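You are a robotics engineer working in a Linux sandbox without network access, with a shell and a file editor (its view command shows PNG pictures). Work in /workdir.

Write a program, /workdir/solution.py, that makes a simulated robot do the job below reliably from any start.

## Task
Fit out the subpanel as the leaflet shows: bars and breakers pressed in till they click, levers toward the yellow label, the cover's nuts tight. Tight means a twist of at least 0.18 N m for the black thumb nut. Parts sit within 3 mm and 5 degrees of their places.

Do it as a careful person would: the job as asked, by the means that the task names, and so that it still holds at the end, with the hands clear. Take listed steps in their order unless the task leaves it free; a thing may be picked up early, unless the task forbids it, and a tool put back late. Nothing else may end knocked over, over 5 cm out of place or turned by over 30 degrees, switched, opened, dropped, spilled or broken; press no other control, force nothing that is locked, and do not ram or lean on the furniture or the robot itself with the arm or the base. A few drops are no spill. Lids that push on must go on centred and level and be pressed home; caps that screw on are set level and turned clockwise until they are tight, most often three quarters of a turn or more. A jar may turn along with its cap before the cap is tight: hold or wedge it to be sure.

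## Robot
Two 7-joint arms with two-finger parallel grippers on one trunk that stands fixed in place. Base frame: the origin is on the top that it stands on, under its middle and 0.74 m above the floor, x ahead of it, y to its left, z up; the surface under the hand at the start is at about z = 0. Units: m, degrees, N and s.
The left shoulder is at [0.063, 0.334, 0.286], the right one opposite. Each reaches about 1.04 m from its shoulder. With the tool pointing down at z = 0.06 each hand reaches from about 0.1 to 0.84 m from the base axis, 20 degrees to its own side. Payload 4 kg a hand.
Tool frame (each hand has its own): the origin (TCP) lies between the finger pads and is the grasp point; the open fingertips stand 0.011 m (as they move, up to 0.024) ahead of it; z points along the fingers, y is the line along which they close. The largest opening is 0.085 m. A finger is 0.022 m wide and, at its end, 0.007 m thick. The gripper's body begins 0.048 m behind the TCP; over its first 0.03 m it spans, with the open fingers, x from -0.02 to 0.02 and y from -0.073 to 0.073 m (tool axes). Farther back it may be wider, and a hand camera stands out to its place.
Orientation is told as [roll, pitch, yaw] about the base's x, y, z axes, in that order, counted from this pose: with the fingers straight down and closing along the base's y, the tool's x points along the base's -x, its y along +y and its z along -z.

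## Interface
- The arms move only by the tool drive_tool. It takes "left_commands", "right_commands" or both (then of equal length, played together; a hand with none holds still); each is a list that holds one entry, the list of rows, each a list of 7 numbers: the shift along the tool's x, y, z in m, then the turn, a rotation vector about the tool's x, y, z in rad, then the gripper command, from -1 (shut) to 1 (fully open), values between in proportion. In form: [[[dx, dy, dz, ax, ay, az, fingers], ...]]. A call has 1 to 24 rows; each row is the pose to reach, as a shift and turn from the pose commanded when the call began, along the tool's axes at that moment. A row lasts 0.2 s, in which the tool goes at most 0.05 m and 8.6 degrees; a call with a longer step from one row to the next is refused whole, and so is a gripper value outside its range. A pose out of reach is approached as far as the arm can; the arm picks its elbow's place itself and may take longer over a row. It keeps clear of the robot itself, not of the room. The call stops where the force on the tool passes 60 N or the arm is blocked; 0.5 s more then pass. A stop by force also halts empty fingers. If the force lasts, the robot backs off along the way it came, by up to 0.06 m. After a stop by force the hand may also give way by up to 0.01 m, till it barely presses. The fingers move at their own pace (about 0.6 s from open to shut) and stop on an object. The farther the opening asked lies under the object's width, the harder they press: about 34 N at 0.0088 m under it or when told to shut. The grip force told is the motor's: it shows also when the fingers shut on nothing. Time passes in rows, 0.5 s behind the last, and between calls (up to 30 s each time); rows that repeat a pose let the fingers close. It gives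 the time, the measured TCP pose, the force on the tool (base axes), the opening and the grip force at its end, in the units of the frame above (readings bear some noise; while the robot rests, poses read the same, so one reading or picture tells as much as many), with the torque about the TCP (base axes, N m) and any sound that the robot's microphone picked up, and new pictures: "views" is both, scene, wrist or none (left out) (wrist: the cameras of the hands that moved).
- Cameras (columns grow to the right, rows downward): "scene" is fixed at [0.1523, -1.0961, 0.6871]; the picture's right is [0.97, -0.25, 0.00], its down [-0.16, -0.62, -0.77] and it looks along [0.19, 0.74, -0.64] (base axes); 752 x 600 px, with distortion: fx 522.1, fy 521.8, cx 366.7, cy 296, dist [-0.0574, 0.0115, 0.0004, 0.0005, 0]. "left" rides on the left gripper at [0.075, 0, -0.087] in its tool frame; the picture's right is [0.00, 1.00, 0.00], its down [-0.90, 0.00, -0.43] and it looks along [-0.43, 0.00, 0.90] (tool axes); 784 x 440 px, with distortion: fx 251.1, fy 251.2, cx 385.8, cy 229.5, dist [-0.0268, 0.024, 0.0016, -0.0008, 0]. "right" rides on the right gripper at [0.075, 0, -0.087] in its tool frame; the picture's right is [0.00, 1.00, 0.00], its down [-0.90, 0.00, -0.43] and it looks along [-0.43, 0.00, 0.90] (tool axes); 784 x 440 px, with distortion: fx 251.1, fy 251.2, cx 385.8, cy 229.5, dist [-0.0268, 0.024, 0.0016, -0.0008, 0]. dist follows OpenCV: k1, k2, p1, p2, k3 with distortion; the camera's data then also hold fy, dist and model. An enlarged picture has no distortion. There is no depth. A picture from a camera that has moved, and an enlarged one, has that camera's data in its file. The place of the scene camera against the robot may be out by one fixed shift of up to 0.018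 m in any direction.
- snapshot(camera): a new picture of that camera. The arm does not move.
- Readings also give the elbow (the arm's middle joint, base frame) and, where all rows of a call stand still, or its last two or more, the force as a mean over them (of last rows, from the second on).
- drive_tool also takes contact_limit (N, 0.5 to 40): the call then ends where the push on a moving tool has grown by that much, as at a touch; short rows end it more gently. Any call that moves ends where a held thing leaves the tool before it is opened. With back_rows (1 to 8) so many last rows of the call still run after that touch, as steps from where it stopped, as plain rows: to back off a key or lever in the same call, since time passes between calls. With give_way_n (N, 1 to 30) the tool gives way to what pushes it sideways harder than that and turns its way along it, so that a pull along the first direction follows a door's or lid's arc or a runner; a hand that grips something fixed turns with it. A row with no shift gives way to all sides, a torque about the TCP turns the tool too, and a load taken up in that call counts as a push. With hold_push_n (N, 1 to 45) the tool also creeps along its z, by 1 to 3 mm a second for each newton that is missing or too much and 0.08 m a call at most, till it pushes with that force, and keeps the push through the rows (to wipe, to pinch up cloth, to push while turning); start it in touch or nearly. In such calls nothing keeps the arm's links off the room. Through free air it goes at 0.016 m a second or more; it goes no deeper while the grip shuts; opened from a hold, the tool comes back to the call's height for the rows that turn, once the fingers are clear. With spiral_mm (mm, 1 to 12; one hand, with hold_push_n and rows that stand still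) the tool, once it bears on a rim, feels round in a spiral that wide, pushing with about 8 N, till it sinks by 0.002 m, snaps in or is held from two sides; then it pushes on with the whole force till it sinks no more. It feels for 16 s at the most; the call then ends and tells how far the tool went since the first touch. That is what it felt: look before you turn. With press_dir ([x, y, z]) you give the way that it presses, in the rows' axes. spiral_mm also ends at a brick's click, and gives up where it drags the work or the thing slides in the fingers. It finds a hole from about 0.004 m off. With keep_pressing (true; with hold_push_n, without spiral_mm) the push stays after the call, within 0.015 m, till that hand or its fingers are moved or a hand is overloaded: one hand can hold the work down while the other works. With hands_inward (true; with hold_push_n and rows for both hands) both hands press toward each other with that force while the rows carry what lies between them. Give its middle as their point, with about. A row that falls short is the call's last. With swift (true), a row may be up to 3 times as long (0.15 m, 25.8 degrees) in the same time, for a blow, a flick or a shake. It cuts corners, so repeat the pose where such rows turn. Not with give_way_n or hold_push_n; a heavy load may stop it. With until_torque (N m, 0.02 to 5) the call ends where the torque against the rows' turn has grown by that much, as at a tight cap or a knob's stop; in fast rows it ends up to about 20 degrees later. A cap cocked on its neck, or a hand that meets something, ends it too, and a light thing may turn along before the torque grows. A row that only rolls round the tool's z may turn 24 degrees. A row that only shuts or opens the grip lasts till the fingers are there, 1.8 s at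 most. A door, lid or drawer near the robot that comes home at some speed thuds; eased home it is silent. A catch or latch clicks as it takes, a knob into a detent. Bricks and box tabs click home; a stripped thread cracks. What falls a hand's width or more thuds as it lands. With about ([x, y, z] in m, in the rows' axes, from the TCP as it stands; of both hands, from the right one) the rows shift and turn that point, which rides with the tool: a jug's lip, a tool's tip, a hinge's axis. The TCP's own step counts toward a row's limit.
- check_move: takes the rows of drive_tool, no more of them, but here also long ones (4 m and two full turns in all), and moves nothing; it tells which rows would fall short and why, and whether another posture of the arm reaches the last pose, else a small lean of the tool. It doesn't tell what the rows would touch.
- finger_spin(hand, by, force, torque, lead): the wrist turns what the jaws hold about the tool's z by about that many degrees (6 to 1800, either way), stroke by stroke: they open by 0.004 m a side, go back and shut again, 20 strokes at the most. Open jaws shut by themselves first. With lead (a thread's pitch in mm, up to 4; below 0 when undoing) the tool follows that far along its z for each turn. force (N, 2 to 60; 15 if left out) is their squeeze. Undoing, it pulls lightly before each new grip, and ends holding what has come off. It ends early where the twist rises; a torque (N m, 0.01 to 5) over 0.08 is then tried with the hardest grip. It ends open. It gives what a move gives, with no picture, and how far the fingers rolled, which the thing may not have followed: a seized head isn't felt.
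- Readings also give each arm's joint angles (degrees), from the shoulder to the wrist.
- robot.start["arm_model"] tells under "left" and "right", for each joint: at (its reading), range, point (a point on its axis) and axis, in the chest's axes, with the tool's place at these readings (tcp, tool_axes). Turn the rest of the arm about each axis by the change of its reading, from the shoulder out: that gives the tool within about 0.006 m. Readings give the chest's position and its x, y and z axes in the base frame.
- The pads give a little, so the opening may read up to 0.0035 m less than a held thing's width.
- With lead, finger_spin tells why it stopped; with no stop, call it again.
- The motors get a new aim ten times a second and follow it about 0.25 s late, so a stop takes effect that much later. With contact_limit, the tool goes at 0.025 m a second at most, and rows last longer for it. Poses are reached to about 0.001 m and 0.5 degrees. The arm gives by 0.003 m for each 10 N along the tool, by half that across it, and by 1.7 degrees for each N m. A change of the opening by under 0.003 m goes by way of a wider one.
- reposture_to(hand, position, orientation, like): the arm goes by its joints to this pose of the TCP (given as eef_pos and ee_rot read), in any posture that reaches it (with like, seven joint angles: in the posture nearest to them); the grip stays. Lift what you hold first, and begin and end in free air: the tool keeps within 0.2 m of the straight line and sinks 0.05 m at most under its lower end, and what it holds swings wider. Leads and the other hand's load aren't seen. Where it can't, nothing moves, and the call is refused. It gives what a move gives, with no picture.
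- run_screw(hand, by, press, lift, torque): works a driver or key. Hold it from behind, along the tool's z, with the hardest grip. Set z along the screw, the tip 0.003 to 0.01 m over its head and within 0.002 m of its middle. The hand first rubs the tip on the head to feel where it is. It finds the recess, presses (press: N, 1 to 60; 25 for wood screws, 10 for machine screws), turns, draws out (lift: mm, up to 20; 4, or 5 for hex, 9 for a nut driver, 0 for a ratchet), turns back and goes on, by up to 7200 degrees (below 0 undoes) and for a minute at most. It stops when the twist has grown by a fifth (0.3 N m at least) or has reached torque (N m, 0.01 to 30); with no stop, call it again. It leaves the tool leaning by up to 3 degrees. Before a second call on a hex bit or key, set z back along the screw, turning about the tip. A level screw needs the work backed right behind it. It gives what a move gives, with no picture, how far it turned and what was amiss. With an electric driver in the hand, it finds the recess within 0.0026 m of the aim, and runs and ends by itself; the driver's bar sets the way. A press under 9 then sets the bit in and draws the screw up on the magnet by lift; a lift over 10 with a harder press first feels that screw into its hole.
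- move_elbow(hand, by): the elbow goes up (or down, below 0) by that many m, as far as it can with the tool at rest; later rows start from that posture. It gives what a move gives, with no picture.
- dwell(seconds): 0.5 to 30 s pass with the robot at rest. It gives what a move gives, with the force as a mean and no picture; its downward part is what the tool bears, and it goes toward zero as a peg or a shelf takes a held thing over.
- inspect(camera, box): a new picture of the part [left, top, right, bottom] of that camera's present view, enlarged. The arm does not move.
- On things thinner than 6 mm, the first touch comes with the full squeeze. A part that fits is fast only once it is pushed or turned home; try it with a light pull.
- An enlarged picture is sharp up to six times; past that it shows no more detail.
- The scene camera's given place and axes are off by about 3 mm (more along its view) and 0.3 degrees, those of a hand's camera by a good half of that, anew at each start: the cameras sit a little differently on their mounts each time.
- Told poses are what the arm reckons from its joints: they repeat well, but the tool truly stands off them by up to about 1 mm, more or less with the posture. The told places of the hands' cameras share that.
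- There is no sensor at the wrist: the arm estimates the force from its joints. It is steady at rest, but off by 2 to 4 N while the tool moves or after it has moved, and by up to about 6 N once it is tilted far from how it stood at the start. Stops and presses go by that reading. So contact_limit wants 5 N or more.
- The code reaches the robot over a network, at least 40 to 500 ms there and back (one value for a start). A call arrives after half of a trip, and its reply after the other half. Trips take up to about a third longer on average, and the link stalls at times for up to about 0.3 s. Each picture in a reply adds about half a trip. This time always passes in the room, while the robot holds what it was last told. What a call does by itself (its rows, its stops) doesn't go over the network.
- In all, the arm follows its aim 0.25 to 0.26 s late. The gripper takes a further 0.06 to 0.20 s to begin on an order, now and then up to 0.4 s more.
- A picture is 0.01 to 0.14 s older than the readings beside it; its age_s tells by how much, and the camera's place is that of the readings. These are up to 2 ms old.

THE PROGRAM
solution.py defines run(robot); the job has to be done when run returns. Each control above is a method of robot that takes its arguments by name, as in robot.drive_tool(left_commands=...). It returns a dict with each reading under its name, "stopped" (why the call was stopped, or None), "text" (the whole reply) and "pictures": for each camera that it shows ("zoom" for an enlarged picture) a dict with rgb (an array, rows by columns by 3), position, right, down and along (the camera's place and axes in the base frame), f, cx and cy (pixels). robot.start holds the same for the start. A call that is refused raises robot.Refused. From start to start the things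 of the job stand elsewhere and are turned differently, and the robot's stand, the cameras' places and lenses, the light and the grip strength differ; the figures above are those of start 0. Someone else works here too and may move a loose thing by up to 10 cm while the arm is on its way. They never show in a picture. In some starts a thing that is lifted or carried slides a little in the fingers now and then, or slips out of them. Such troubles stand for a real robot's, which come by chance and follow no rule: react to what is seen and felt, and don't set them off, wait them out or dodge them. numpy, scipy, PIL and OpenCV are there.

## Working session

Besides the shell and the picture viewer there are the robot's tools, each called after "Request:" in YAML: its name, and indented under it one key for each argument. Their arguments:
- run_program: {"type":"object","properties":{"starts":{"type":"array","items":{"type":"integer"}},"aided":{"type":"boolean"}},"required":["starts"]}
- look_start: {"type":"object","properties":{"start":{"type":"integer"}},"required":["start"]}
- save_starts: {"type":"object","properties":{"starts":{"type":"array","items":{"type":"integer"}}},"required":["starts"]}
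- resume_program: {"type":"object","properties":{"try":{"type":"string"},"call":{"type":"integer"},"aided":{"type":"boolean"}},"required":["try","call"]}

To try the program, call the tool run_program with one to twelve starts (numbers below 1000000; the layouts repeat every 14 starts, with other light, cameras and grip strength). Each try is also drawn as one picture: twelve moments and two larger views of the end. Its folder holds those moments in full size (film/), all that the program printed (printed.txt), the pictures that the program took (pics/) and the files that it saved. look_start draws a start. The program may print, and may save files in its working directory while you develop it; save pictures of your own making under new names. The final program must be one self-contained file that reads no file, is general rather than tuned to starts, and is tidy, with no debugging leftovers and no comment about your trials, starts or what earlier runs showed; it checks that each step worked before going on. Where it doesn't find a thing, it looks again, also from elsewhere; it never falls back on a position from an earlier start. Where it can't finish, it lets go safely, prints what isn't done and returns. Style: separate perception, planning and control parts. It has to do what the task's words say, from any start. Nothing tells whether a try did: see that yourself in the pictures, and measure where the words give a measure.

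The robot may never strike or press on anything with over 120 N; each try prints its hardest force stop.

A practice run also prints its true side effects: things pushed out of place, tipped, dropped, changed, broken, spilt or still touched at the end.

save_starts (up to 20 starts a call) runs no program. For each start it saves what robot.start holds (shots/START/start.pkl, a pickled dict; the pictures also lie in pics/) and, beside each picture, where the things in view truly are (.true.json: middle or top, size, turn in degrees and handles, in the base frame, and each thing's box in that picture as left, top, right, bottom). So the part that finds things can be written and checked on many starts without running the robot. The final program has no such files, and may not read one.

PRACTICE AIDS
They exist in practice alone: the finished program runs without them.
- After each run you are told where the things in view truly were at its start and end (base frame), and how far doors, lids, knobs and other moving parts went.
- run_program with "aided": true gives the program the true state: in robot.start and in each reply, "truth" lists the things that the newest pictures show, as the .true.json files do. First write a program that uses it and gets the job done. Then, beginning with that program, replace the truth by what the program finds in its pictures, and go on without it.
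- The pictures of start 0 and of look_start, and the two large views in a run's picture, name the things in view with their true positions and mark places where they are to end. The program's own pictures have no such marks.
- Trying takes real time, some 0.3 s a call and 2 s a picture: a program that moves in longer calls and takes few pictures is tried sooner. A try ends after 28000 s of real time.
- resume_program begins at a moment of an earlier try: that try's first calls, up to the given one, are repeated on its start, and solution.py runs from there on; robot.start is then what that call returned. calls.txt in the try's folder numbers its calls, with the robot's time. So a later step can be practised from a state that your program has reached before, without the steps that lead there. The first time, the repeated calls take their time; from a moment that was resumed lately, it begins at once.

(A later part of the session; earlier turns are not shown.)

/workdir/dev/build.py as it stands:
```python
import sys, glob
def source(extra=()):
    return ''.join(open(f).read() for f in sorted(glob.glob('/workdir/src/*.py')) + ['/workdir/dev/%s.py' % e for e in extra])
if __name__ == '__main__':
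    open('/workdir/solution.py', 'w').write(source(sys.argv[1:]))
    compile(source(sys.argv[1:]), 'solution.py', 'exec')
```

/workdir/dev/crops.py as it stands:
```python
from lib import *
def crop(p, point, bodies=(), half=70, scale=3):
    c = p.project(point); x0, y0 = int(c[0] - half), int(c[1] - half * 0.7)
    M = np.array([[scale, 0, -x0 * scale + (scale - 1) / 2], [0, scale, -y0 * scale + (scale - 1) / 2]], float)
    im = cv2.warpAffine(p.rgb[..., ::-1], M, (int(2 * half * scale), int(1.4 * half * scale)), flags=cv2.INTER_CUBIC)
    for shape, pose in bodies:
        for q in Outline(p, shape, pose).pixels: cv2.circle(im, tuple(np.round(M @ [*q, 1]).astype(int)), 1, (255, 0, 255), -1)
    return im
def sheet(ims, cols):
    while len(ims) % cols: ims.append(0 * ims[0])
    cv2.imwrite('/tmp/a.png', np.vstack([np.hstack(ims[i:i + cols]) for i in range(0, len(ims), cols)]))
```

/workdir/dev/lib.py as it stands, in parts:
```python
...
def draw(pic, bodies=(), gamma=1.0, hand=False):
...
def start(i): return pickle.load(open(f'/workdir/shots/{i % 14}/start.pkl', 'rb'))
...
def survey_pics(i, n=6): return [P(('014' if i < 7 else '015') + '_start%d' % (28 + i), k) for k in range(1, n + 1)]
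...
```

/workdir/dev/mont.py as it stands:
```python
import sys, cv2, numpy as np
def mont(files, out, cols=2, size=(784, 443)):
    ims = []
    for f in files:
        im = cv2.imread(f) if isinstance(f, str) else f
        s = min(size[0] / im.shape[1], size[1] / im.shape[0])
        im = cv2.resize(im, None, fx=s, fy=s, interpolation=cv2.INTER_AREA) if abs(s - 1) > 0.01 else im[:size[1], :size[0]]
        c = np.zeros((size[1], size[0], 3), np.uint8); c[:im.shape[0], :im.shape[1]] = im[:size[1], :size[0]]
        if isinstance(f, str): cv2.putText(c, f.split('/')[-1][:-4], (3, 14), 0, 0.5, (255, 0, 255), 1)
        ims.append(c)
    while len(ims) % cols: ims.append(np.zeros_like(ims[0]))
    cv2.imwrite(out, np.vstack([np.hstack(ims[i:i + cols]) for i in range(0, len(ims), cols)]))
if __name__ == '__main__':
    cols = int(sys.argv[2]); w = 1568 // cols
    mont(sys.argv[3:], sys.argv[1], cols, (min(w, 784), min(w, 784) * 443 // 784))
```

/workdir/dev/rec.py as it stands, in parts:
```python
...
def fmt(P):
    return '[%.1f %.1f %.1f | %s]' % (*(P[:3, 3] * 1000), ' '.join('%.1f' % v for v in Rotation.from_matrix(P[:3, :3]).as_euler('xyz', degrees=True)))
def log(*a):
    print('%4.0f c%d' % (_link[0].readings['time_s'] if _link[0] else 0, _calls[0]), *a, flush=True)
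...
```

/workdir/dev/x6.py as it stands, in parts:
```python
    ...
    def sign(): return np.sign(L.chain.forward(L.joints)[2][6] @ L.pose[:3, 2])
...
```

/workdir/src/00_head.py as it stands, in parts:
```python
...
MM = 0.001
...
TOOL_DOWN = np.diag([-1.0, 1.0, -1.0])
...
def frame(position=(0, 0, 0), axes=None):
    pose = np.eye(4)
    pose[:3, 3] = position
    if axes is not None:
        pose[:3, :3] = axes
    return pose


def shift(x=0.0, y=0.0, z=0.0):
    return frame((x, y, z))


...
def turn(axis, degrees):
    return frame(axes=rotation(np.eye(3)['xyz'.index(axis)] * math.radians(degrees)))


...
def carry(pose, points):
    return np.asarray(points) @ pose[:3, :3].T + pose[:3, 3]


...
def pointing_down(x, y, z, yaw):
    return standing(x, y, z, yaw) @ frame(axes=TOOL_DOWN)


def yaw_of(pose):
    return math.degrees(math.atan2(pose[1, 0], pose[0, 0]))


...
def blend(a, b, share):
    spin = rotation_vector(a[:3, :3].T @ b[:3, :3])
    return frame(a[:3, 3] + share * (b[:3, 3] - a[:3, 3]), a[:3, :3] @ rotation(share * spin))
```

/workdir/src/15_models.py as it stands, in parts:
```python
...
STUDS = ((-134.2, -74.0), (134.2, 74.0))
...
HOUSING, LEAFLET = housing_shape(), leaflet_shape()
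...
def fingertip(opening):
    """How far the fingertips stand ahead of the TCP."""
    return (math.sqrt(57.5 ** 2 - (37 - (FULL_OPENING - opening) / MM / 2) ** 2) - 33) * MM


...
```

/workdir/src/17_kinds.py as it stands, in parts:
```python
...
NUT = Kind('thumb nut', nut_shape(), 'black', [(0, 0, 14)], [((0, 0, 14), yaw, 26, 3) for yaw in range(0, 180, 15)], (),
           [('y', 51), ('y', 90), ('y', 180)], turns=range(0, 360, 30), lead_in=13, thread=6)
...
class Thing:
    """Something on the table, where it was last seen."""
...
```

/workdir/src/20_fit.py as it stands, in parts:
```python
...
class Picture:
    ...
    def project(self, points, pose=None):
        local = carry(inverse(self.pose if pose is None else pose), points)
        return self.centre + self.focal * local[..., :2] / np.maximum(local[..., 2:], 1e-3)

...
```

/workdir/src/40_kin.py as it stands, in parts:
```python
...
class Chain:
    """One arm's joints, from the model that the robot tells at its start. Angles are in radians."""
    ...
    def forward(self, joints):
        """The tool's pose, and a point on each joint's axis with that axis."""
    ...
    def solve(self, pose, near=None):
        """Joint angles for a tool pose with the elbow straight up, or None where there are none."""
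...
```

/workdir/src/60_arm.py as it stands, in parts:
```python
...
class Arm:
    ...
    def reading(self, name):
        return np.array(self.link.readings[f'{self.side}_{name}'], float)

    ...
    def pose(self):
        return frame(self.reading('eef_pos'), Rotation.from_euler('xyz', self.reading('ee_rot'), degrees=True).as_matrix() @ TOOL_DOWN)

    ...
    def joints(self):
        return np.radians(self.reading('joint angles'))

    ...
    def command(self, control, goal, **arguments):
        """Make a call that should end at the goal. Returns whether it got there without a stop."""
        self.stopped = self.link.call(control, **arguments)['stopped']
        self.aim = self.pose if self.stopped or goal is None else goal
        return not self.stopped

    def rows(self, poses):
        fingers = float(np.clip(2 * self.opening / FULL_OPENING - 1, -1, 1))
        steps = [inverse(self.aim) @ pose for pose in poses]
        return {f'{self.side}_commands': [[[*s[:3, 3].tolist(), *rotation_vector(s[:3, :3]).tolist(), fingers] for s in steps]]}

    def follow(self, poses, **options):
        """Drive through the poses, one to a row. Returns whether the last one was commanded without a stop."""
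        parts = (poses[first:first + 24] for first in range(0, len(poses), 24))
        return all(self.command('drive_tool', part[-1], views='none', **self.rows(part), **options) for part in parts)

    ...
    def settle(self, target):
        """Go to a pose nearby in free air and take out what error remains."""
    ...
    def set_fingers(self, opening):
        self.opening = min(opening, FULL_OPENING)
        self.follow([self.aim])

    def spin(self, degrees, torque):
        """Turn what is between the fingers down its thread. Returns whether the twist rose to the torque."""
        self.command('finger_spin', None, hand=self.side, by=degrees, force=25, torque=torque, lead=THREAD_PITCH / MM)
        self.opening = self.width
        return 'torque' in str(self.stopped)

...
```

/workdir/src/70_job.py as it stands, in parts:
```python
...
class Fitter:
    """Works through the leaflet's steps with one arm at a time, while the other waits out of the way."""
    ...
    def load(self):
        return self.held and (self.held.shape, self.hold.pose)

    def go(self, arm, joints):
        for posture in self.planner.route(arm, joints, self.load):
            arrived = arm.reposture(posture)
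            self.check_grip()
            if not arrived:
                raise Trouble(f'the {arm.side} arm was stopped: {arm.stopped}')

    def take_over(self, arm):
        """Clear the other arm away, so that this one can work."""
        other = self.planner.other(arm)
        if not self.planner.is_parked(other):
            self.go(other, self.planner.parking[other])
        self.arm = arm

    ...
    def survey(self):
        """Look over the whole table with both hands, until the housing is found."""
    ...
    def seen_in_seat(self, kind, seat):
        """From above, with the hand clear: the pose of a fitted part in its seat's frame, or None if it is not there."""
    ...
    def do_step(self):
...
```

View /tmp/a.png

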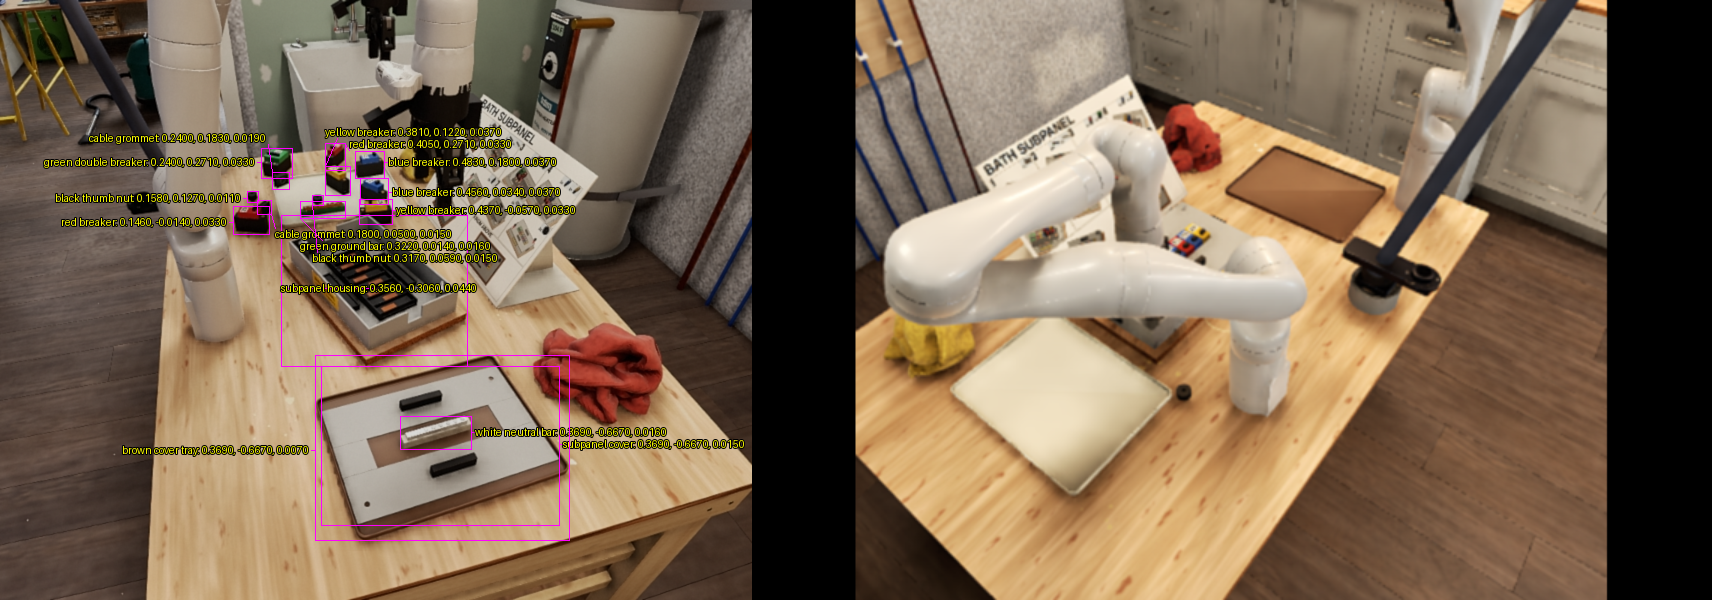

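```bash
cd /workdir && python3 - <<'E'
import sys; sys.path.insert(0,'dev')
from lib import *
ims=[]
for i in range(14):
    d=start(i)['pictures']['scene']; print(i,np.round(d['position'],2), start(i)['chest position'], Chain(start(i),'left').points[0].round(3), Chain(start(i),'right').points[0].round(3))
for i in (0,3,13,8):
    d=start(i)['pictures']['scene']; im=d['rgb'][...,::-1].copy()
    R=np.array([d['right'],d['down'],d['along']])
    def pr(p):
        l=(np.asarray(p,float)-d['position'])@R.T
        return cv2.projectPoints(l.reshape(-1,3),np.zeros(3),np.zeros(3),np.array([[d['f'],0,d['cx']],[0,d.get('fy',d['f']),d['cy']],[0,0,1]]),np.array(d['dist']))[0].reshape(-1,2)
    for x,c in ((0,(0,255,0)),(0.03,(0,0,255)),(-0.03,(255,0,255))):
        for q in pr([(x,0,z) for z in np.arange(0,0.6,0.02)]): cv2.circle(im,tuple(np.round(q).astype(int)),1,c,-1)
    c=pr([(0,0,0.1)])[0]; x0=int(np.clip(c[0]-120,0,752-240))
    ims.append(cv2.resize(im[:320,x0:x0+240],None,fx=1.8,fy=1.8))
cv2.imwrite('/tmp/a.png',np.hstack(ims))
E
```

```text
0 [ 0.15 -1.1   0.69] [-0.0001, 0.0001, 0.2859] [0.06  0.33  0.158] [ 0.06  -0.33   0.158]
1 [-0.26  0.78  1.25] [0.0, 0.0, 0.2856] [0.06  0.33  0.157] [ 0.06  -0.33   0.157]
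2 [-0.06  0.96  0.78] [0.0001, 0.0001, 0.2859] [0.06  0.33  0.158] [ 0.06  -0.33   0.158]
3 [-0.24  0.83  0.88] [0.0002, -0.0, 0.2858] [0.06  0.33  0.158] [ 0.06  -0.33   0.158]
4 [-0.26 -0.9   1.24] [-0.0001, -0.0, 0.2857] [0.06  0.33  0.157] [ 0.06  -0.33   0.157]
5 [-0.12  0.8   0.91] [0.0003, 0.0, 0.2859] [0.06  0.33  0.158] [ 0.06  -0.33   0.158]
6 [0.12 0.86 0.94] [0.0001, -0.0001, 0.286] [0.06  0.33  0.158] [ 0.06  -0.33   0.158]
7 [-0.14  1.11  0.48] [-0.0, -0.0001, 0.2858] [0.06  0.33  0.158] [ 0.06  -0.33   0.158]
8 [-0.07  0.75  0.91] [-0.0001, -0.0001, 0.2859] [0.06  0.33  0.158] [ 0.06  -0.33   0.158]
9 [-0.02  0.9   0.86] [-0.0, -0.0, 0.2858] [0.06  0.33  0.158] [ 0.06  -0.33   0.158]
10 [ 0.03 -0.02  1.12] [0.0, -0.0001, 0.2857] [0.06  0.33  0.157] [ 0.06  -0.33   0.157]
11 [-0.56  1.71  0.6 ] [-0.0, 0.0002, 0.2858] [0.06  0.33  0.158] [ 0.06  -0.33   0.158]
12 [-0.03  1.    0.73] [0.0002, 0.0, 0.2859] [0.06  0.33  0.158] [ 0.06  -0.33   0.158]
13 [-0.03  0.79  0.87] [-0.0001, -0.0, 0.2859] [0.06  0.33  0.158] [ 0.06  -0.33   0.158]
```

View /tmp/a.png

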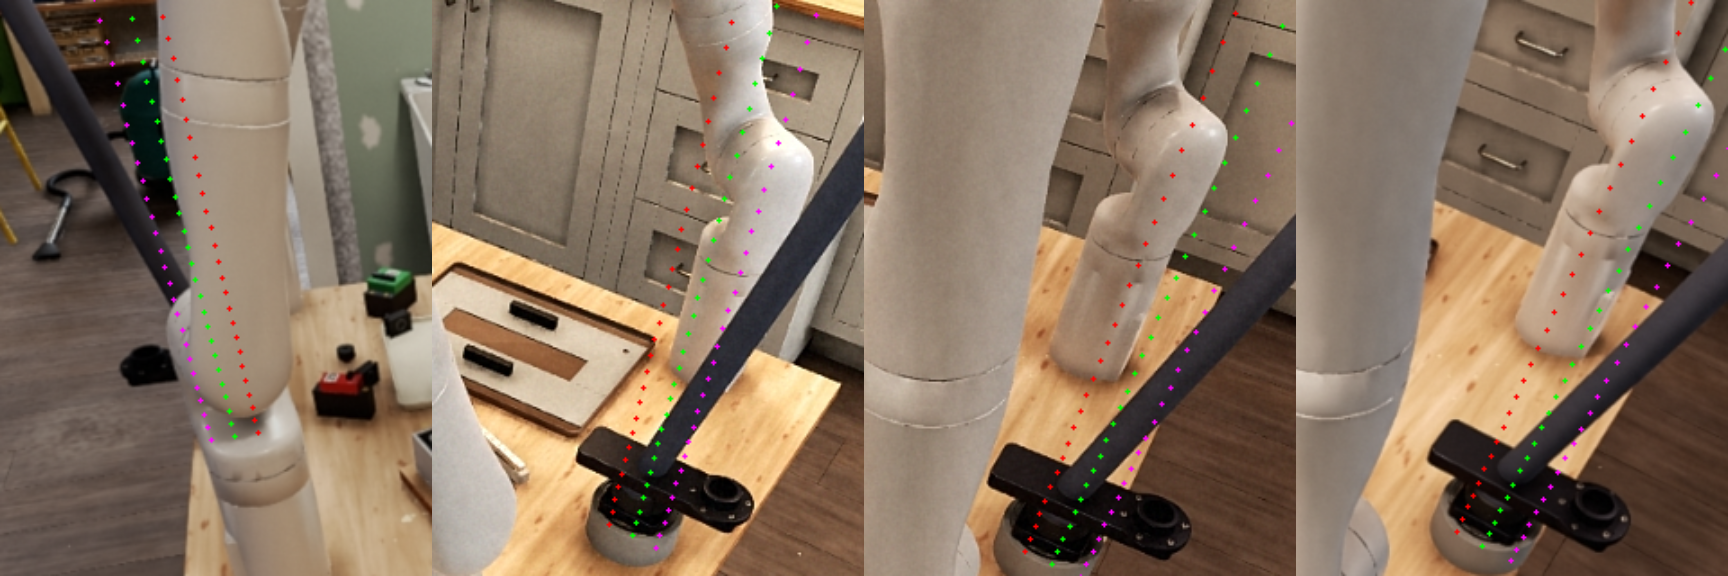

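```bash
cd /workdir && python3 - <<'E'
import sys; sys.path.insert(0,'dev')
from lib import *
from crops import sheet
ims=[cv2.resize(start(10)['pictures']['scene']['rgb'][...,::-1],(552,440)), cv2.resize(start(11)['pictures']['scene']['rgb'][...,::-1],(552,440))]
ims=[np.pad(i,((0,0),(0,232),(0,0))) for i in ims]
for i,k in ((10,2),(10,5)):
    p=survey_pics(i)[k]; im=draw(p)[:440]
    for x,c in ((0,(0,255,0)),(-0.25,(255,0,255))):
        for q in p.project(np.array([(x*(z-0.08),0,z) for z in np.arange(0.08,0.3,0.02)])): cv2.circle(im,tuple(np.round(q).astype(int)),2,c,-1)
    ims.append(cv2.resize(im,(784,440)))
sheet(ims,2)
E
```

```text
(no output)
```

View /tmp/a.png

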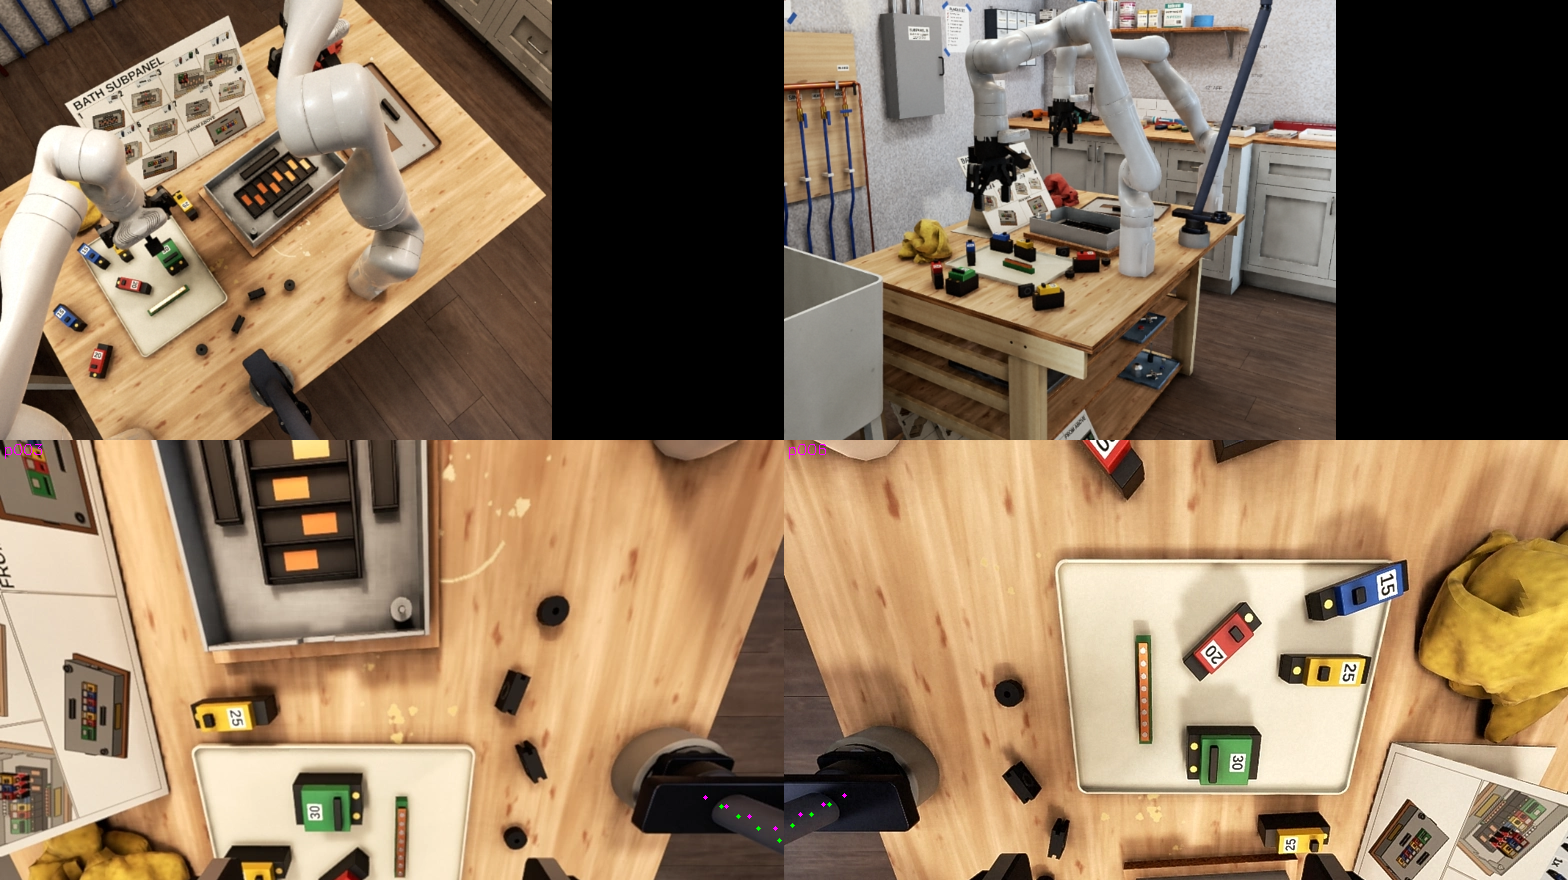

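```bash
cd /workdir && cat > dev/x8.py <<'E'

def probe(arm, *targets, n=8):
    poses=[]; a=arm.aim
    for t in targets:
        poses+=[blend(a,t,(i+1)/n) for i in range(n)]; a=t
    r=arm.link.robot.check_move(**arm.rows(poses))
    print('probe', arm.side, [fmt(t) for t in targets], '\n   ', r['text'][:700].replace('\n',' ; '))
def jl(arm): return '%s %s F%s T%s w%.1f g%.0f el %s' % (fmt(arm.pose), np.degrees(arm.joints).round(), arm.reading('force'), arm.reading('ft_torque'), arm.width/MM, arm.reading('finger_force'), arm.reading('elbow'))
def run(robot):
    f=Fitter(robot); L,R=f.arms
    f.steps=[(NUT,(*STUDS[0],74))]
    f.survey()
    f.take_over(R)
    for yaw in (90,-90):
        f.go(R,R.chain.solve(pointing_down(0.25,0.15,0.2,yaw)))
        probe(R,pointing_down(0.17,0.15,0.08,yaw),pointing_down(0.01,0.15,0.08,yaw))
        probe(R,pointing_down(0.17,0.0,0.08,yaw),pointing_down(0.01,0.0,0.08,yaw))
        probe(R,pointing_down(0.24,0.33,0.08,yaw),pointing_down(0.08,0.33,0.08,yaw))
        probe(R,pointing_down(0.36,-0.33,0.08,yaw),pointing_down(0.2,-0.33,0.08,yaw))
    def tighten(self, seat):
        arm, housing = self.arm, self.table.housing
        grip = NUT.grips[0]
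        over_nut, height = grip.centre[2] - grip.bite + fingertip(grip.width), NUT.thread
        log(jl(arm))
        def roll(deg, **o):
            n=math.ceil(abs(deg)/23.5); arm.follow([arm.aim@turn('z',deg*(i+1)/n) for i in range(n)],**o)
        sgn=np.sign(arm.chain.forward(arm.joints)[2][6] @ arm.pose[:3, 2]); print('sign',sgn)
        arm.set_fingers(0.036)
        yaw = yaw_of(arm.pose @ frame(axes=TOOL_DOWN))
        arm.settle(pointing_down(*carry(housing.pose @ seat, (0, 0, height + over_nut)), yaw))
        roll(-120-sgn*math.degrees(arm.joints[6])); log('back',jl(arm))
        for k in range(16):
            arm.set_fingers(0.021); log('shut',jl(arm))
            a=arm.aim
            roll(240,until_torque=0.1); log('fwd ',jl(arm))
            if arm.stopped: break
            arm.set_fingers(0.035)
            roll(-240); log('back',jl(arm))
            arm.aim=a; arm.follow([shift(z=-0.67*MM)@a])
        arm.set_fingers(0.036)
        arm.spin(360,0.3); log(jl(arm))
        self.seen_in_seat(NUT,seat)
    Fitter.tighten=tighten
    f.do_step()
E
python3 dev/build.py rec x8
```

```text
(no output)
```

Request:
run_program:
  starts: [3]

```text
start 3: the program ran to its end; ended at 167 s after 83 calls; force stops 0; side effects: none; picture: runs/018_start3/film.png
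truly, at the start (base frame, m): subpanel housing middle [0.346, 0.22, 0.044], turned -91.0 degrees; cable grommet middle [0.043, 0.603, 0.015], turned -112.0 degrees; cable grommet middle [0.126, 0.213, 0.015], turned 173.0 degrees; subpanel cover middle [0.287, -0.211, 0.015], turned 2.0 degrees; green double breaker middle [0.33, 0.478, 0.037], turned -90.0 degrees; red breaker middle [0.239, 0.47, 0.037], turned 37.0 degrees; yellow breaker middle [0.425, 0.514, 0.037], turned -90.0 degrees; blue breaker middle [0.096, 0.521, 0.033], turned 68.0 degrees; red breaker middle [0.4, 0.749, 0.033], turned 8.0 degrees; blue breaker middle [0.333, 0.555, 0.037], turned 176.0 degrees; yellow breaker middle [0.328, 0.735, 0.033], turned 75.0 degrees; white neutral bar middle [0.189, -0.015, 0.012], turned 160.0 degrees; green ground bar middle [0.206, 0.703, 0.012], turned 143.0 degrees; black thumb nut middle [0.189, 0.609, 0.015], turned 88.0 degrees; black thumb nut middle [0.153, 0.413, 0.011], turned 159.0 degrees; subpanel leaflet middle [0.59, 0.168, 0.133], turned -89.0 degrees
truly, at the end (base frame, m): subpanel housing middle [0.346, 0.22, 0.044], turned -91.0 degrees; cable grommet middle [0.043, 0.603, 0.015], turned -112.0 degrees; cable grommet middle [0.126, 0.213, 0.015], turned 173.0 degrees; subpanel cover middle [0.287, -0.211, 0.015], turned 2.0 degrees; green double breaker middle [0.33, 0.478, 0.037], turned -90.0 degrees; red breaker middle [0.239, 0.47, 0.037], turned 37.0 degrees; yellow breaker middle [0.425, 0.514, 0.037], turned -90.0 degrees; blue breaker middle [0.096, 0.521, 0.033], turned 68.0 degrees; red breaker middle [0.4, 0.749, 0.033], turned 8.0 degrees; blue breaker middle [0.333, 0.555, 0.037], turned 176.0 degrees; yellow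 breaker middle [0.328, 0.735, 0.033], turned 75.0 degrees; white neutral bar middle [0.189, -0.015, 0.012], turned 160.0 degrees; green ground bar middle [0.206, 0.703, 0.012], turned 143.0 degrees; black thumb nut middle [0.274, 0.355, 0.09], turned 67.0 degrees; black thumb nut middle [0.153, 0.413, 0.011], turned 159.0 degrees; cream breaker tray middle [0.325, 0.54, 0.007], turned -90.0 degrees
 13, 14, 15, 16 (row 13: joint 4 at its end (1 is at the shoulder); short by 0.018 m and 0.0 degrees; no clear posture reaches the last pose from here; it does with the tool turned by [0.0, 15.0, 0.0] degrees about the base axes)
  61 c25 == thumb nut ('left', '[188.6 608.8 1.7 | -0.0 0.0 14.6]', 'seat', 'hold 0 cost 21') 
  88 c38 calib p9 [345.4 220.8 -0.1 | -0.0 0.0 89.4] 0.93 fix [-0.2 -0.5  0.7] [ 0.04 -0.09 -0.06] 
  88 c38 label -1.00 
  88 c38 == thumb nut ('left', '[188.6 608.8 1.7 | -0.0 0.0 14.6]', 'seat', 'hold 0 cost 12') 
  96 c42    resting p10 [188.9 609.2 2.7 | 0.0 0.0 9.2] d [0.3 0.3 1.0 | 0.0 -0.0 -5.4] 0.93 
 103 c45    resting p11 [189.1 609.2 2.9 | 0.0 -0.0 3.8] d [0.2 -0.1 0.2 | 0.0 -0.0 -5.4] 0.89 
 113 c51    picked w 25.9 (26.0) off [-0.8 0.0 -0.4 | 0.0 0.0 0.0] 
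 118 c54    held p12 [0.6 0.1 0.2 | -0.0 0.3 -0.0] 0.86 
 118 c54    housing p12 [-0.0 0.8 -0.8 | -0.0 0.1 0.0] 0.91 
 124 c59    held p13 [-0.3 -0.2 -0.1 | 0.0 -0.2 0.0] 0.81 
 124 c59    housing p13 [-0.2 0.1 0.5 | -0.0 0.0 -0.1] 0.86 
 129 c62      drive_tool 8 stopped: stopped in row 9 (left hand): the force on the tool changed by as much | heard: None | F [-1.3, -1.6, -0.6] z 114.5 w 25.9 
 130 c63      drive_tool 16 stopped: stopped in row 6 (left hand): the force on the tool changed by as much | heard: None | F [-1.3, 0.6, 1.0] z 114.4 w 25.7 
 130 c63    press True at [0.1 -0.5 5.9 | -0.1 -0.0 0.0] 
 132 c64 [274.4 355.6 114.4 | 179.9 0.1 14.4] [-14.  10.  -8. 142.   2.  28. -10.] F[-0.6 -0.6  0.7] T[ 0.2  -0.02  0.07] w34.0 g0 el [0.1259 0.3521 0.7011]
sign 1.0
 138 c69 back [273.7 356.2 114.7 | 179.7 -0.2 124.4] [ 49.  15.  68. 144. -27.  32. -83.] F[ 0.9 -1.4  1.2] T[0.32 0.06 0.07] w35.9 g0 el [0.1428 0.248  0.6898]
 139 c70 shut [273.2 355.9 114.7 | 179.8 -0.1 124.4] [ 49.  15.  68. 144. -27.  32. -83.] F[-1.  -3.6  0.4] T[ 0.27  0.1  -0.04] w25.9 g16 el [0.1428 0.248  0.6898]
 140 c71      drive_tool  stopped: stopped in row 2 (left hand): the torque grew by the amount asked; the | heard: None | F [1.1, -0.5, -0.6] z 114.6 w 25.9 
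 140 c71 fwd  [273.4 356.0 114.6 | 180.0 -0.4 103.1] [ 37.  11.  51. 144. -17.  30. -74.] F[ 1.1 -0.5 -0.6] T[0.12 0.12 0.01] w25.9 g15 el [0.1351 0.2829 0.697 ]
 165 c73 [273.5 355.8 113.2 | -179.9 0.7 -76.6] [-28.  11. -24. 142.  11.  28.  70.] F[-1.4  1.   0.4] T[-0.25 -0.32  0.13] w38.9 g0 el [0.1261 0.371  0.6991]
 166 c75    housing p14 [0.3 0.2 -0.3 | 0.0 0.0 0.1] 0.80 
 166 c75    in seat p14 [0.0 0.0 5.5 | -0.0 0.0 -0.0]
```

```bash
cd /workdir; cat runs/018_start3/printed.txt | cut -c1-900 | tail -n +5
```

```text
probe right ['[170.0 150.0 80.0 | -180.0 0.0 -90.0]', '[10.0 150.0 80.0 | -180.0 0.0 -90.0]'] 
    every row is in reach
probe right ['[170.0 0.0 80.0 | -180.0 0.0 -90.0]', '[10.0 0.0 80.0 | -180.0 0.0 -90.0]'] 
    right hand would fall short: row 13, 14, 15, 16 (row 13: the arm would meet the robot's body; short by 0.02 m and 0.0 degrees; no clear posture reaches the last pose from here)
probe right ['[240.0 330.0 80.0 | -180.0 0.0 -90.0]', '[80.0 330.0 80.0 | -180.0 0.0 -90.0]'] 
    right hand would fall short: row 11, 12, 13, 14, 15, 16 (row 11: the arm would meet the robot's body; short by 0.014 m and 0.0 degrees; no clear posture reaches the last pose from here)
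probe right ['[360.0 -330.0 80.0 | -180.0 0.0 -90.0]', '[200.0 -330.0 80.0 | -180.0 0.0 -90.0]'] 
    right hand would fall short: row 13, 14, 15, 16 (row 13: joint 4 at its end (1 is at the shoulder); short by 0.018 m and 0.0 degrees; no clear posture reaches the last pose from here; it does with the tool turned by [0.0, 15.0, 0.0] degrees about the base axes)
probe right ['[170.0 150.0 80.0 | 180.0 0.0 90.0]', '[10.0 150.0 80.0 | 180.0 0.0 90.0]'] 
    every row is in reach
probe right ['[170.0 0.0 80.0 | 180.0 0.0 90.0]', '[10.0 0.0 80.0 | 180.0 0.0 90.0]'] 
    right hand would fall short: row 13, 14, 15, 16 (row 13: the arm would meet the robot's body; short by 0.02 m and 0.0 degrees; no clear posture reaches the last pose from here)
probe right ['[240.0 330.0 80.0 | 180.0 0.0 90.0]', '[80.0 330.0 80.0 | 180.0 0.0 90.0]'] 
    right hand would fall short: row 11, 12, 13, 14, 15, 16 (row 11: the arm would meet the robot's body; short by 0.014 m and 0.0 degrees; no clear posture reaches the last pose from here)
probe right ['[360.0 -330.0 80.0 | 180.0 0.0 90.0]', '[200.0 -330.0 80.0 | 180.0 0.0 90.0]'] 
    right hand would fall short: row 13, 14, 15, 16 (row 13: joint 4 at its end (1 is at the shoulder); short by 0.018 m and 0.0 degrees; no clear posture reaches the last pose from here; it does with the tool turned by [0.0, 15.0, 0.0] degrees about the base axes)
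  61 c25 == thumb nut ('left', '[188.6 608.8 1.7 | -0.0 0.0 14.6]', 'seat', 'hold 0 cost 21') 
  88 c38 calib p9 [345.4 220.8 -0.1 | -0.0 0.0 89.4] 0.93 fix [-0.2 -0.5  0.7] [ 0.04 -0.09 -0.06] 
  88 c38 label -1.00 
  88 c38 == thumb nut ('left', '[188.6 608.8 1.7 | -0.0 0.0 14.6]', 'seat', 'hold 0 cost 12') 
  96 c42    resting p10 [188.9 609.2 2.7 | 0.0 0.0 9.2] d [0.3 0.3 1.0 | 0.0 -0.0 -5.4] 0.93 
 103 c45    resting p11 [189.1 609.2 2.9 | 0.0 -0.0 3.8] d [0.2 -0.1 0.2 | 0.0 -0.0 -5.4] 0.89 
 113 c51    picked w 25.9 (26.0) off [-0.8 0.0 -0.4 | 0.0 0.0 0.0] 
 118 c54    held p12 [0.6 0.1 0.2 | -0.0 0.3 -0.0] 0.86 
 118 c54    housing p12 [-0.0 0.8 -0.8 | -0.0 0.1 0.0] 0.91 
 124 c59    held p13 [-0.3 -0.2 -0.1 | 0.0 -0.2 0.0] 0.81 
 124 c59    housing p13 [-0.2 0.1 0.5 | -0.0 0.0 -0.1] 0.86 
 129 c62      drive_tool 8 stopped: stopped in row 9 (left hand): the force on the tool changed by as much | heard: None | F [-1.3, -1.6, -0.6] z 114.5 w 25.9 
 130 c63      drive_tool 16 stopped: stopped in row 6 (left hand): the force on the tool changed by as much | heard: None | F [-1.3, 0.6, 1.0] z 114.4 w 25.7 
 130 c63    press True at [0.1 -0.5 5.9 | -0.1 -0.0 0.0] 
 132 c64 [274.4 355.6 114.4 | 179.9 0.1 14.4] [-14.  10.  -8. 142.   2.  28. -10.] F[-0.6 -0.6  0.7] T[ 0.2  -0.02  0.07] w34.0 g0 el [0.1259 0.3521 0.7011]
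sign 1.0
 138 c69 back [273.7 356.2 114.7 | 179.7 -0.2 124.4] [ 49.  15.  68. 144. -27.  32. -83.] F[ 0.9 -1.4  1.2] T[0.32 0.06 0.07] w35.9 g0 el [0.1428 0.248  0.6898]
 139 c70 shut [273.2 355.9 114.7 | 179.8 -0.1 124.4] [ 49.  15.  68. 144. -27.  32. -83.] F[-1.  -3.6  0.4] T[ 0.27  0.1  -0.04] w25.9 g16 el [0.1428 0.248  0.6898]
 140 c71      drive_tool  stopped: stopped in row 2 (left hand): the torque grew by the amount asked; the | heard: None | F [1.1, -0.5, -0.6] z 114.6 w 25.9 
 140 c71 fwd  [273.4 356.0 114.6 | 180.0 -0.4 103.1] [ 37.  11.  51. 144. -17.  30. -74.] F[ 1.1 -0.5 -0.6] T[0.12 0.12 0.01] w25.9 g15 el [0.1351 0.2829 0.697 ]
 165 c73 [273.5 355.8 113.2 | -179.9 0.7 -76.6] [-28.  11. -24. 142.  11.  28.  70.] F[-1.4  1.   0.4] T[-0.25 -0.32  0.13] w38.9 g0 el [0.1261 0.371  0.6991]
 166 c75    housing p14 [0.3 0.2 -0.3 | 0.0 0.0 0.1] 0.80 
 166 c75    in seat p14 [0.0 0.0 5.5 | -0.0 0.0 -0.0] 
```

```bash
cd /workdir && cat > dev/x9.py <<'E'

def jl(arm): return '%s %s F%s T%s w%.1f g%.0f el %s' % (fmt(arm.pose), np.degrees(arm.joints).round(), arm.reading('force'), arm.reading('ft_torque'), arm.width/MM, arm.reading('finger_force'), arm.reading('elbow'))
def resumed(robot, n):
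    s0 = pickle.load(open('/workdir/shots/%d/start.pkl' % n, 'rb'))
    cur = dict(robot.start); robot.start = {**s0, **{k: v for k, v in cur.items() if k != 'pictures'}}
def run(robot):
    resumed(robot, 3)
    f=Fitter(robot); arm=f.arms[0]
    st=pickle.load(open('/workdir/runs/018_start3/p013.pkl','rb'))['state']
    arm.camera_fix[:]=st['fix'][0][0]; f.table.housing=Thing(HOUSING,st['housing'])
    seat=shift(-.1342,-.074,.074)
    arm.opening=0.036
    mid=arm.pose; arm.settle(mid); log(jl(arm))
    def rows(pairs):
        out=[]
        for p,w in pairs:
            arm.opening=w; out+=arm.rows([p])['left_commands'][0]
        return {'left_commands':[out]}
    arm.follow([mid@turn('z',-23.5*k) for k in (1,2,3,4)]); log(jl(arm))
    for k in range(15):
        a=arm.aim=shift(z=-0.52*MM*k)@mid@turn('z',-94)
        fw=[a@turn('z',23.5*i) for i in range(9)]
        arm.aim=fw[0] if k==0 else last
        pairs=[(fw[0],0.036)]+[(p,0.021) for p in fw]+[(fw[-1],0.021)]+[(p,0.036) for p in fw[::-1]]
        if k%3==2:
            arm.command('drive_tool',fw[-1],views='none',**rows(pairs[:11])); log('  mid',jl(arm)); pairs=pairs[11:]
        arm.command('drive_tool',fw[0],views='none',**rows(pairs),**({'contact_limit':10} if k%3==1 else {})); last=arm.aim
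        log(k,jl(arm))
    arm.follow([arm.aim@turn('z',23.5*k) for k in (1,2,3,4)]); log(jl(arm))
    arm.spin(720,0.3); log(jl(arm))
    f.seen_in_seat(NUT,seat)
E
python3 dev/build.py rec x9
```

```text
(no output)
```

Request:
resume_program:
  try: "018_start3"
  call: 64

```text
start 3: the program ran to its end; ended at 248 s after 25 calls; force stops 0; side effects: none; picture: runs/019_start3/film.png
truly, at the start (base frame, m): subpanel housing middle [0.346, 0.22, 0.044], turned -91.0 degrees; cable grommet middle [0.043, 0.603, 0.015], turned -112.0 degrees; cable grommet middle [0.126, 0.213, 0.015], turned 173.0 degrees; subpanel cover middle [0.287, -0.211, 0.015], turned 2.0 degrees; green double breaker middle [0.33, 0.478, 0.037], turned -90.0 degrees; red breaker middle [0.239, 0.47, 0.037], turned 37.0 degrees; yellow breaker middle [0.425, 0.514, 0.037], turned -90.0 degrees; blue breaker middle [0.096, 0.521, 0.033], turned 68.0 degrees; red breaker middle [0.4, 0.749, 0.033], turned 8.0 degrees; blue breaker middle [0.333, 0.555, 0.037], turned 176.0 degrees; yellow breaker middle [0.328, 0.735, 0.033], turned 75.0 degrees; white neutral bar middle [0.189, -0.015, 0.012], turned 160.0 degrees; green ground bar middle [0.206, 0.703, 0.012], turned 143.0 degrees; black thumb nut middle [0.189, 0.609, 0.015], turned 88.0 degrees; black thumb nut middle [0.153, 0.413, 0.011], turned 159.0 degrees; subpanel leaflet middle [0.59, 0.168, 0.133], turned -89.0 degrees
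truly, at the end (base frame, m): subpanel housing middle [0.346, 0.22, 0.044], turned -91.0 degrees; cable grommet middle [0.043, 0.603, 0.015], turned -112.0 degrees; cable grommet middle [0.126, 0.213, 0.015], turned 173.0 degrees; subpanel cover middle [0.287, -0.211, 0.015], turned 2.0 degrees; green double breaker middle [0.33, 0.478, 0.037], turned -90.0 degrees; red breaker middle [0.239, 0.47, 0.037], turned 37.0 degrees; yellow breaker middle [0.425, 0.514, 0.037], turned -90.0 degrees; blue breaker middle [0.096, 0.521, 0.033], turned 68.0 degrees; red breaker middle [0.4, 0.749, 0.033], turned 8.0 degrees; blue breaker middle [0.333, 0.555, 0.037], turned 176.0 degrees; yellow breaker middle [0.328, 0.735, 0.033], turned 75.0 degrees; white neutral bar middle [0.189, -0.015, 0.012], turned 160.0 degrees; green ground bar middle [0.206, 0.703, 0.012], turned 143.0 degrees; black thumb nut middle [0.273, 0.355, 0.091], turned 96.0 degrees; black thumb nut middle [0.153, 0.413, 0.011], turned 159.0 degrees; cream breaker tray middle [0.325, 0.54, 0.007], turned -90.0 degrees
  42. -102.] F[-2.3 -1.3 -1.3] T[ 0.29 -0.21 -0.07] w35.9 g0 el [0.0691 0.3361 0.7059]
 194 c12 7 [274.2 355.9 161.0 | -179.7 -0.2 108.4] [ -27.    2.  -21.  137.    1.   42. -103.] F[-0.5 -0.3 -1.2] T[ 0.05  0.01 -0.02] w35.9 g0 el [0.0691 0.341  0.706 ]
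 198 c13   mid [274.6 355.8 161.0 | 179.6 0.3 -79.5] [ -74.   39. -100.  136.   44.   62.   26.] F[0.  0.3 0.5] T[-0.08  0.04  0.06] w21.3 g0 el [0.1181 0.5819 0.618 ]
 202 c14 8 [274.3 355.7 161.2 | -179.4 -0.1 108.6] [ -37.    3.  -31.  136.    2.   42. -104.] F[-0.8 -0.8  0.7] T[ 0.12 -0.01  0.08] w35.9 g0 el [0.07   0.3451 0.706 ]
 208 c15 9 [274.3 355.5 159.7 | -179.7 -0.1 108.7] [ -47.    3.  -41.  136.    4.   41. -105.] F[-0.9 -1.  -1.3] T[ 0.13 -0.09 -0.03] w35.9 g0 el [0.0691 0.3499 0.7061]
 215 c16 10 [274.5 355.6 159.9 | -179.6 -0.3 108.7] [ -39.    3.  -32.  136.    3.   42. -105.] F[-1.4  0.1  0.3] T[-0.02 -0.17  0.06] w35.9 g0 el [0.0702 0.3461 0.7058]
 219 c17   mid [274.8 355.5 159.3 | 179.6 0.1 -79.6] [ -73.   42. -102.  136.   47.   65.   22.] F[ 1.  -1.2 -0.2] T[0.25 0.25 0.01] w21.3 g0 el [0.1299 0.6    0.601 ]
 222 c18 11 [274.6 355.5 159.4 | -179.5 -0.2 108.6] [ -42.    3.  -36.  136.    3.   42. -105.] F[-0.8 -0.6  0.5] T[ 0.25 -0.1  -0.05] w35.9 g0 el [0.071  0.3487 0.706 ]
 229 c19 12 [274.7 356.2 158.8 | -179.5 -0.2 108.6] [ -37.    3.  -31.  136.    3.   41. -104.] F[-1.4 -0.4  1.9] T[ 0.1  -0.12  0.06] w35.9 g0 el [0.0721 0.3469 0.706 ]
 236 c20 13 [274.6 355.8 158.3 | -179.6 -0.1 108.8] [ -40.    3.  -34.  137.    3.   41. -105.] F[-1.2  0.8 -0.3] T[-0.17 -0.27  0.05] w35.9 g0 el [0.072  0.349  0.7062]
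 240 c21   mid [274.4 356.0 157.3 | 179.3 0.2 -79.5] [ -73.   42. -101.  136.   46.   64.   22.] F[ 0.6 -1.  -0.3] T[ 0.15 -0.03  0.18] w21.3 g0 el [0.1299 0.5959 0.6041]
 243 c22 14 [274.3 355.7 157.7 | -179.5 0.0 108.6] [ -37.    3.  -31.  137.    2.   41. -104.] F[ 0.7 -0.3  1.4] T[ 0.07  0.14 -0.02] w35.9 g0 el [0.072 0.347 0.706]
 245 c23 [275.2 355.4 157.5 | -179.6 0.4 14.2] [-77.  19. -84. 136.  27.  46. -40.] F[ 0.9 -1.9 -0.2] T[0.28 0.04 0.08] w35.9 g0 el [0.0779 0.459  0.6859]
 248 c24      finger_spin  stopped: the jaws are shut, and hold nothing | heard: None | F [-0.2, -2.8, -0.3] z 157.4 w 0.0 0.0
 248 c24 [274.5 356.1 157.4 | -179.6 0.5 14.7] [-77.  19. -84. 136.  27.  46. -40.] F[-0.2 -2.8 -0.3] T[0.45 0.   0.  ] w0.0 g22 el [0.0771 0.458  0.6861]
 248 c25    housing p1 [-0.4 -0.4 0.1 | -0.0 0.0 0.0] 0.83 
 248 c25    in seat p1 [-0.0 -0.0 5.6 | -0.0 0.0 -0.0]
```

```bash
cd /workdir; cat $(ls -d runs/* | tail -1)/printed.txt | cut -c1-220
```

```text
 121 c1 [274.3 355.5 164.7 | -179.7 0.3 14.4] [-15.   1.  -8. 137.   1.  43.  -8.] F[-0.3 -1.7 -0.1] T[0.27 0.01 0.  ] w35.9 g0 el [0.0649 0.3369 0.707 ]
 124 c2 [274.4 355.8 164.4 | -179.6 -0.2 108.6] [ -12.    1.   -5.  137.    0.   43. -102.] F[-1.6 -1.6 -1.3] T[ 0.21 -0.19  0.12] w35.9 g0 el [0.0661 0.3369 0.7068]
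 132 c3 0 [274.1 355.6 164.5 | -179.6 -0.1 108.7] [ -10.    1.   -3.  137.    0.   43. -102.] F[-1.1 -1.8 -0.6] T[ 0.26 -0.13  0.1 ] w35.9 g0 el [0.0658 0.3361 0.7071]
 141 c4 1 [274.2 355.6 164.1 | -179.6 0.0 108.6] [  -8.    1.   -1.  137.    0.   43. -101.] F[-1.6 -1.1  0.2] T[ 0.22 -0.15  0.16] w35.9 g0 el [0.0658 0.3361 0.7071]
 146 c5   mid [274.6 355.1 163.9 | 179.5 0.2 -79.6] [-11.   1.  -4. 137.   0.  43.  86.] F[-0.1 -0.4  0.7] T[-0.02  0.06  0.  ] w20.8 g0 el [0.0679 0.3371 0.7068]
 150 c6 2 [274.6 355.4 164.0 | -179.5 -0.1 108.6] [  -6.    1.    1.  137.    0.   43. -102.] F[-0.7  0.2  0. ] T[ 0.02 -0.13 -0.04] w35.9 g0 el [0.0678 0.3359 0.707 ]
 159 c7 3 [274.6 355.7 163.0 | -179.5 -0.1 108.6] [  -5.    1.    2.  137.    0.   42. -102.] F[-0.6 -1.5  0. ] T[ 0.25 -0.16  0.03] w35.9 g0 el [0.0678 0.3359 0.707 ]
 168 c8 4 [274.9 355.6 162.5 | -179.3 -0.4 108.5] [  -4.    1.    3.  137.    0.   42. -102.] F[-1.5 -1.2  0.4] T[ 0.13 -0.23  0.02] w35.9 g0 el [0.07   0.3359 0.7061]
 173 c9   mid [274.4 355.1 162.0 | 179.4 0.2 -79.7] [ -8.   2.  -2. 137.   0.  42.  86.] F[-2.7  0.8  0.7] T[-0.01 -0.24 -0.02] w21.3 g0 el [0.07   0.3371 0.7062]
 177 c10 5 [274.6 355.5 162.2 | -179.6 -0.3 108.8] [  -4.    1.    3.  137.    0.   42. -102.] F[ 1.7  0.3 -1.2] T[0.01 0.18 0.13] w35.9 g0 el [0.0691 0.3361 0.7059]
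 186 c11 6 [274.2 355.6 162.2 | -179.5 -0.3 108.7] [  -4.    1.    4.  137.    0.   42. -102.] F[-2.3 -1.3 -1.3] T[ 0.29 -0.21 -0.07] w35.9 g0 el [0.0691 0.3361 0.7059]
 194 c12 7 [274.2 355.9 161.0 | -179.7 -0.2 108.4] [ -27.    2.  -21.  137.    1.   42. -103.] F[-0.5 -0.3 -1.2] T[ 0.05  0.01 -0.02] w35.9 g0 el [0.0691 0.341  0.706 ]
 198 c13   mid [274.6 355.8 161.0 | 179.6 0.3 -79.5] [ -74.   39. -100.  136.   44.   62.   26.] F[0.  0.3 0.5] T[-0.08  0.04  0.06] w21.3 g0 el [0.1181 0.5819 0.618 ]
 202 c14 8 [274.3 355.7 161.2 | -179.4 -0.1 108.6] [ -37.    3.  -31.  136.    2.   42. -104.] F[-0.8 -0.8  0.7] T[ 0.12 -0.01  0.08] w35.9 g0 el [0.07   0.3451 0.706 ]
 208 c15 9 [274.3 355.5 159.7 | -179.7 -0.1 108.7] [ -47.    3.  -41.  136.    4.   41. -105.] F[-0.9 -1.  -1.3] T[ 0.13 -0.09 -0.03] w35.9 g0 el [0.0691 0.3499 0.7061]
 215 c16 10 [274.5 355.6 159.9 | -179.6 -0.3 108.7] [ -39.    3.  -32.  136.    3.   42. -105.] F[-1.4  0.1  0.3] T[-0.02 -0.17  0.06] w35.9 g0 el [0.0702 0.3461 0.7058]
 219 c17   mid [274.8 355.5 159.3 | 179.6 0.1 -79.6] [ -73.   42. -102.  136.   47.   65.   22.] F[ 1.  -1.2 -0.2] T[0.25 0.25 0.01] w21.3 g0 el [0.1299 0.6    0.601 ]
 222 c18 11 [274.6 355.5 159.4 | -179.5 -0.2 108.6] [ -42.    3.  -36.  136.    3.   42. -105.] F[-0.8 -0.6  0.5] T[ 0.25 -0.1  -0.05] w35.9 g0 el [0.071  0.3487 0.706 ]
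 229 c19 12 [274.7 356.2 158.8 | -179.5 -0.2 108.6] [ -37.    3.  -31.  136.    3.   41. -104.] F[-1.4 -0.4  1.9] T[ 0.1  -0.12  0.06] w35.9 g0 el [0.0721 0.3469 0.706 ]
 236 c20 13 [274.6 355.8 158.3 | -179.6 -0.1 108.8] [ -40.    3.  -34.  137.    3.   41. -105.] F[-1.2  0.8 -0.3] T[-0.17 -0.27  0.05] w35.9 g0 el [0.072  0.349  0.7062]
 240 c21   mid [274.4 356.0 157.3 | 179.3 0.2 -79.5] [ -73.   42. -101.  136.   46.   64.   22.] F[ 0.6 -1.  -0.3] T[ 0.15 -0.03  0.18] w21.3 g0 el [0.1299 0.5959 0.6041]
 243 c22 14 [274.3 355.7 157.7 | -179.5 0.0 108.6] [ -37.    3.  -31.  137.    2.   41. -104.] F[ 0.7 -0.3  1.4] T[ 0.07  0.14 -0.02] w35.9 g0 el [0.072 0.347 0.706]
 245 c23 [275.2 355.4 157.5 | -179.6 0.4 14.2] [-77.  19. -84. 136.  27.  46. -40.] F[ 0.9 -1.9 -0.2] T[0.28 0.04 0.08] w35.9 g0 el [0.0779 0.459  0.6859]
 248 c24      finger_spin  stopped: the jaws are shut, and hold nothing | heard: None | F [-0.2, -2.8, -0.3] z 157.4 w 0.0 0.0
 248 c24 [274.5 356.1 157.4 | -179.6 0.5 14.7] [-77.  19. -84. 136.  27.  46. -40.] F[-0.2 -2.8 -0.3] T[0.45 0.   0.  ] w0.0 g22 el [0.0771 0.458  0.6861]
 248 c25    housing p1 [-0.4 -0.4 0.1 | -0.0 0.0 0.0] 0.83 
 248 c25    in seat p1 [-0.0 -0.0 5.6 | -0.0 0.0 -0.0] 
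```

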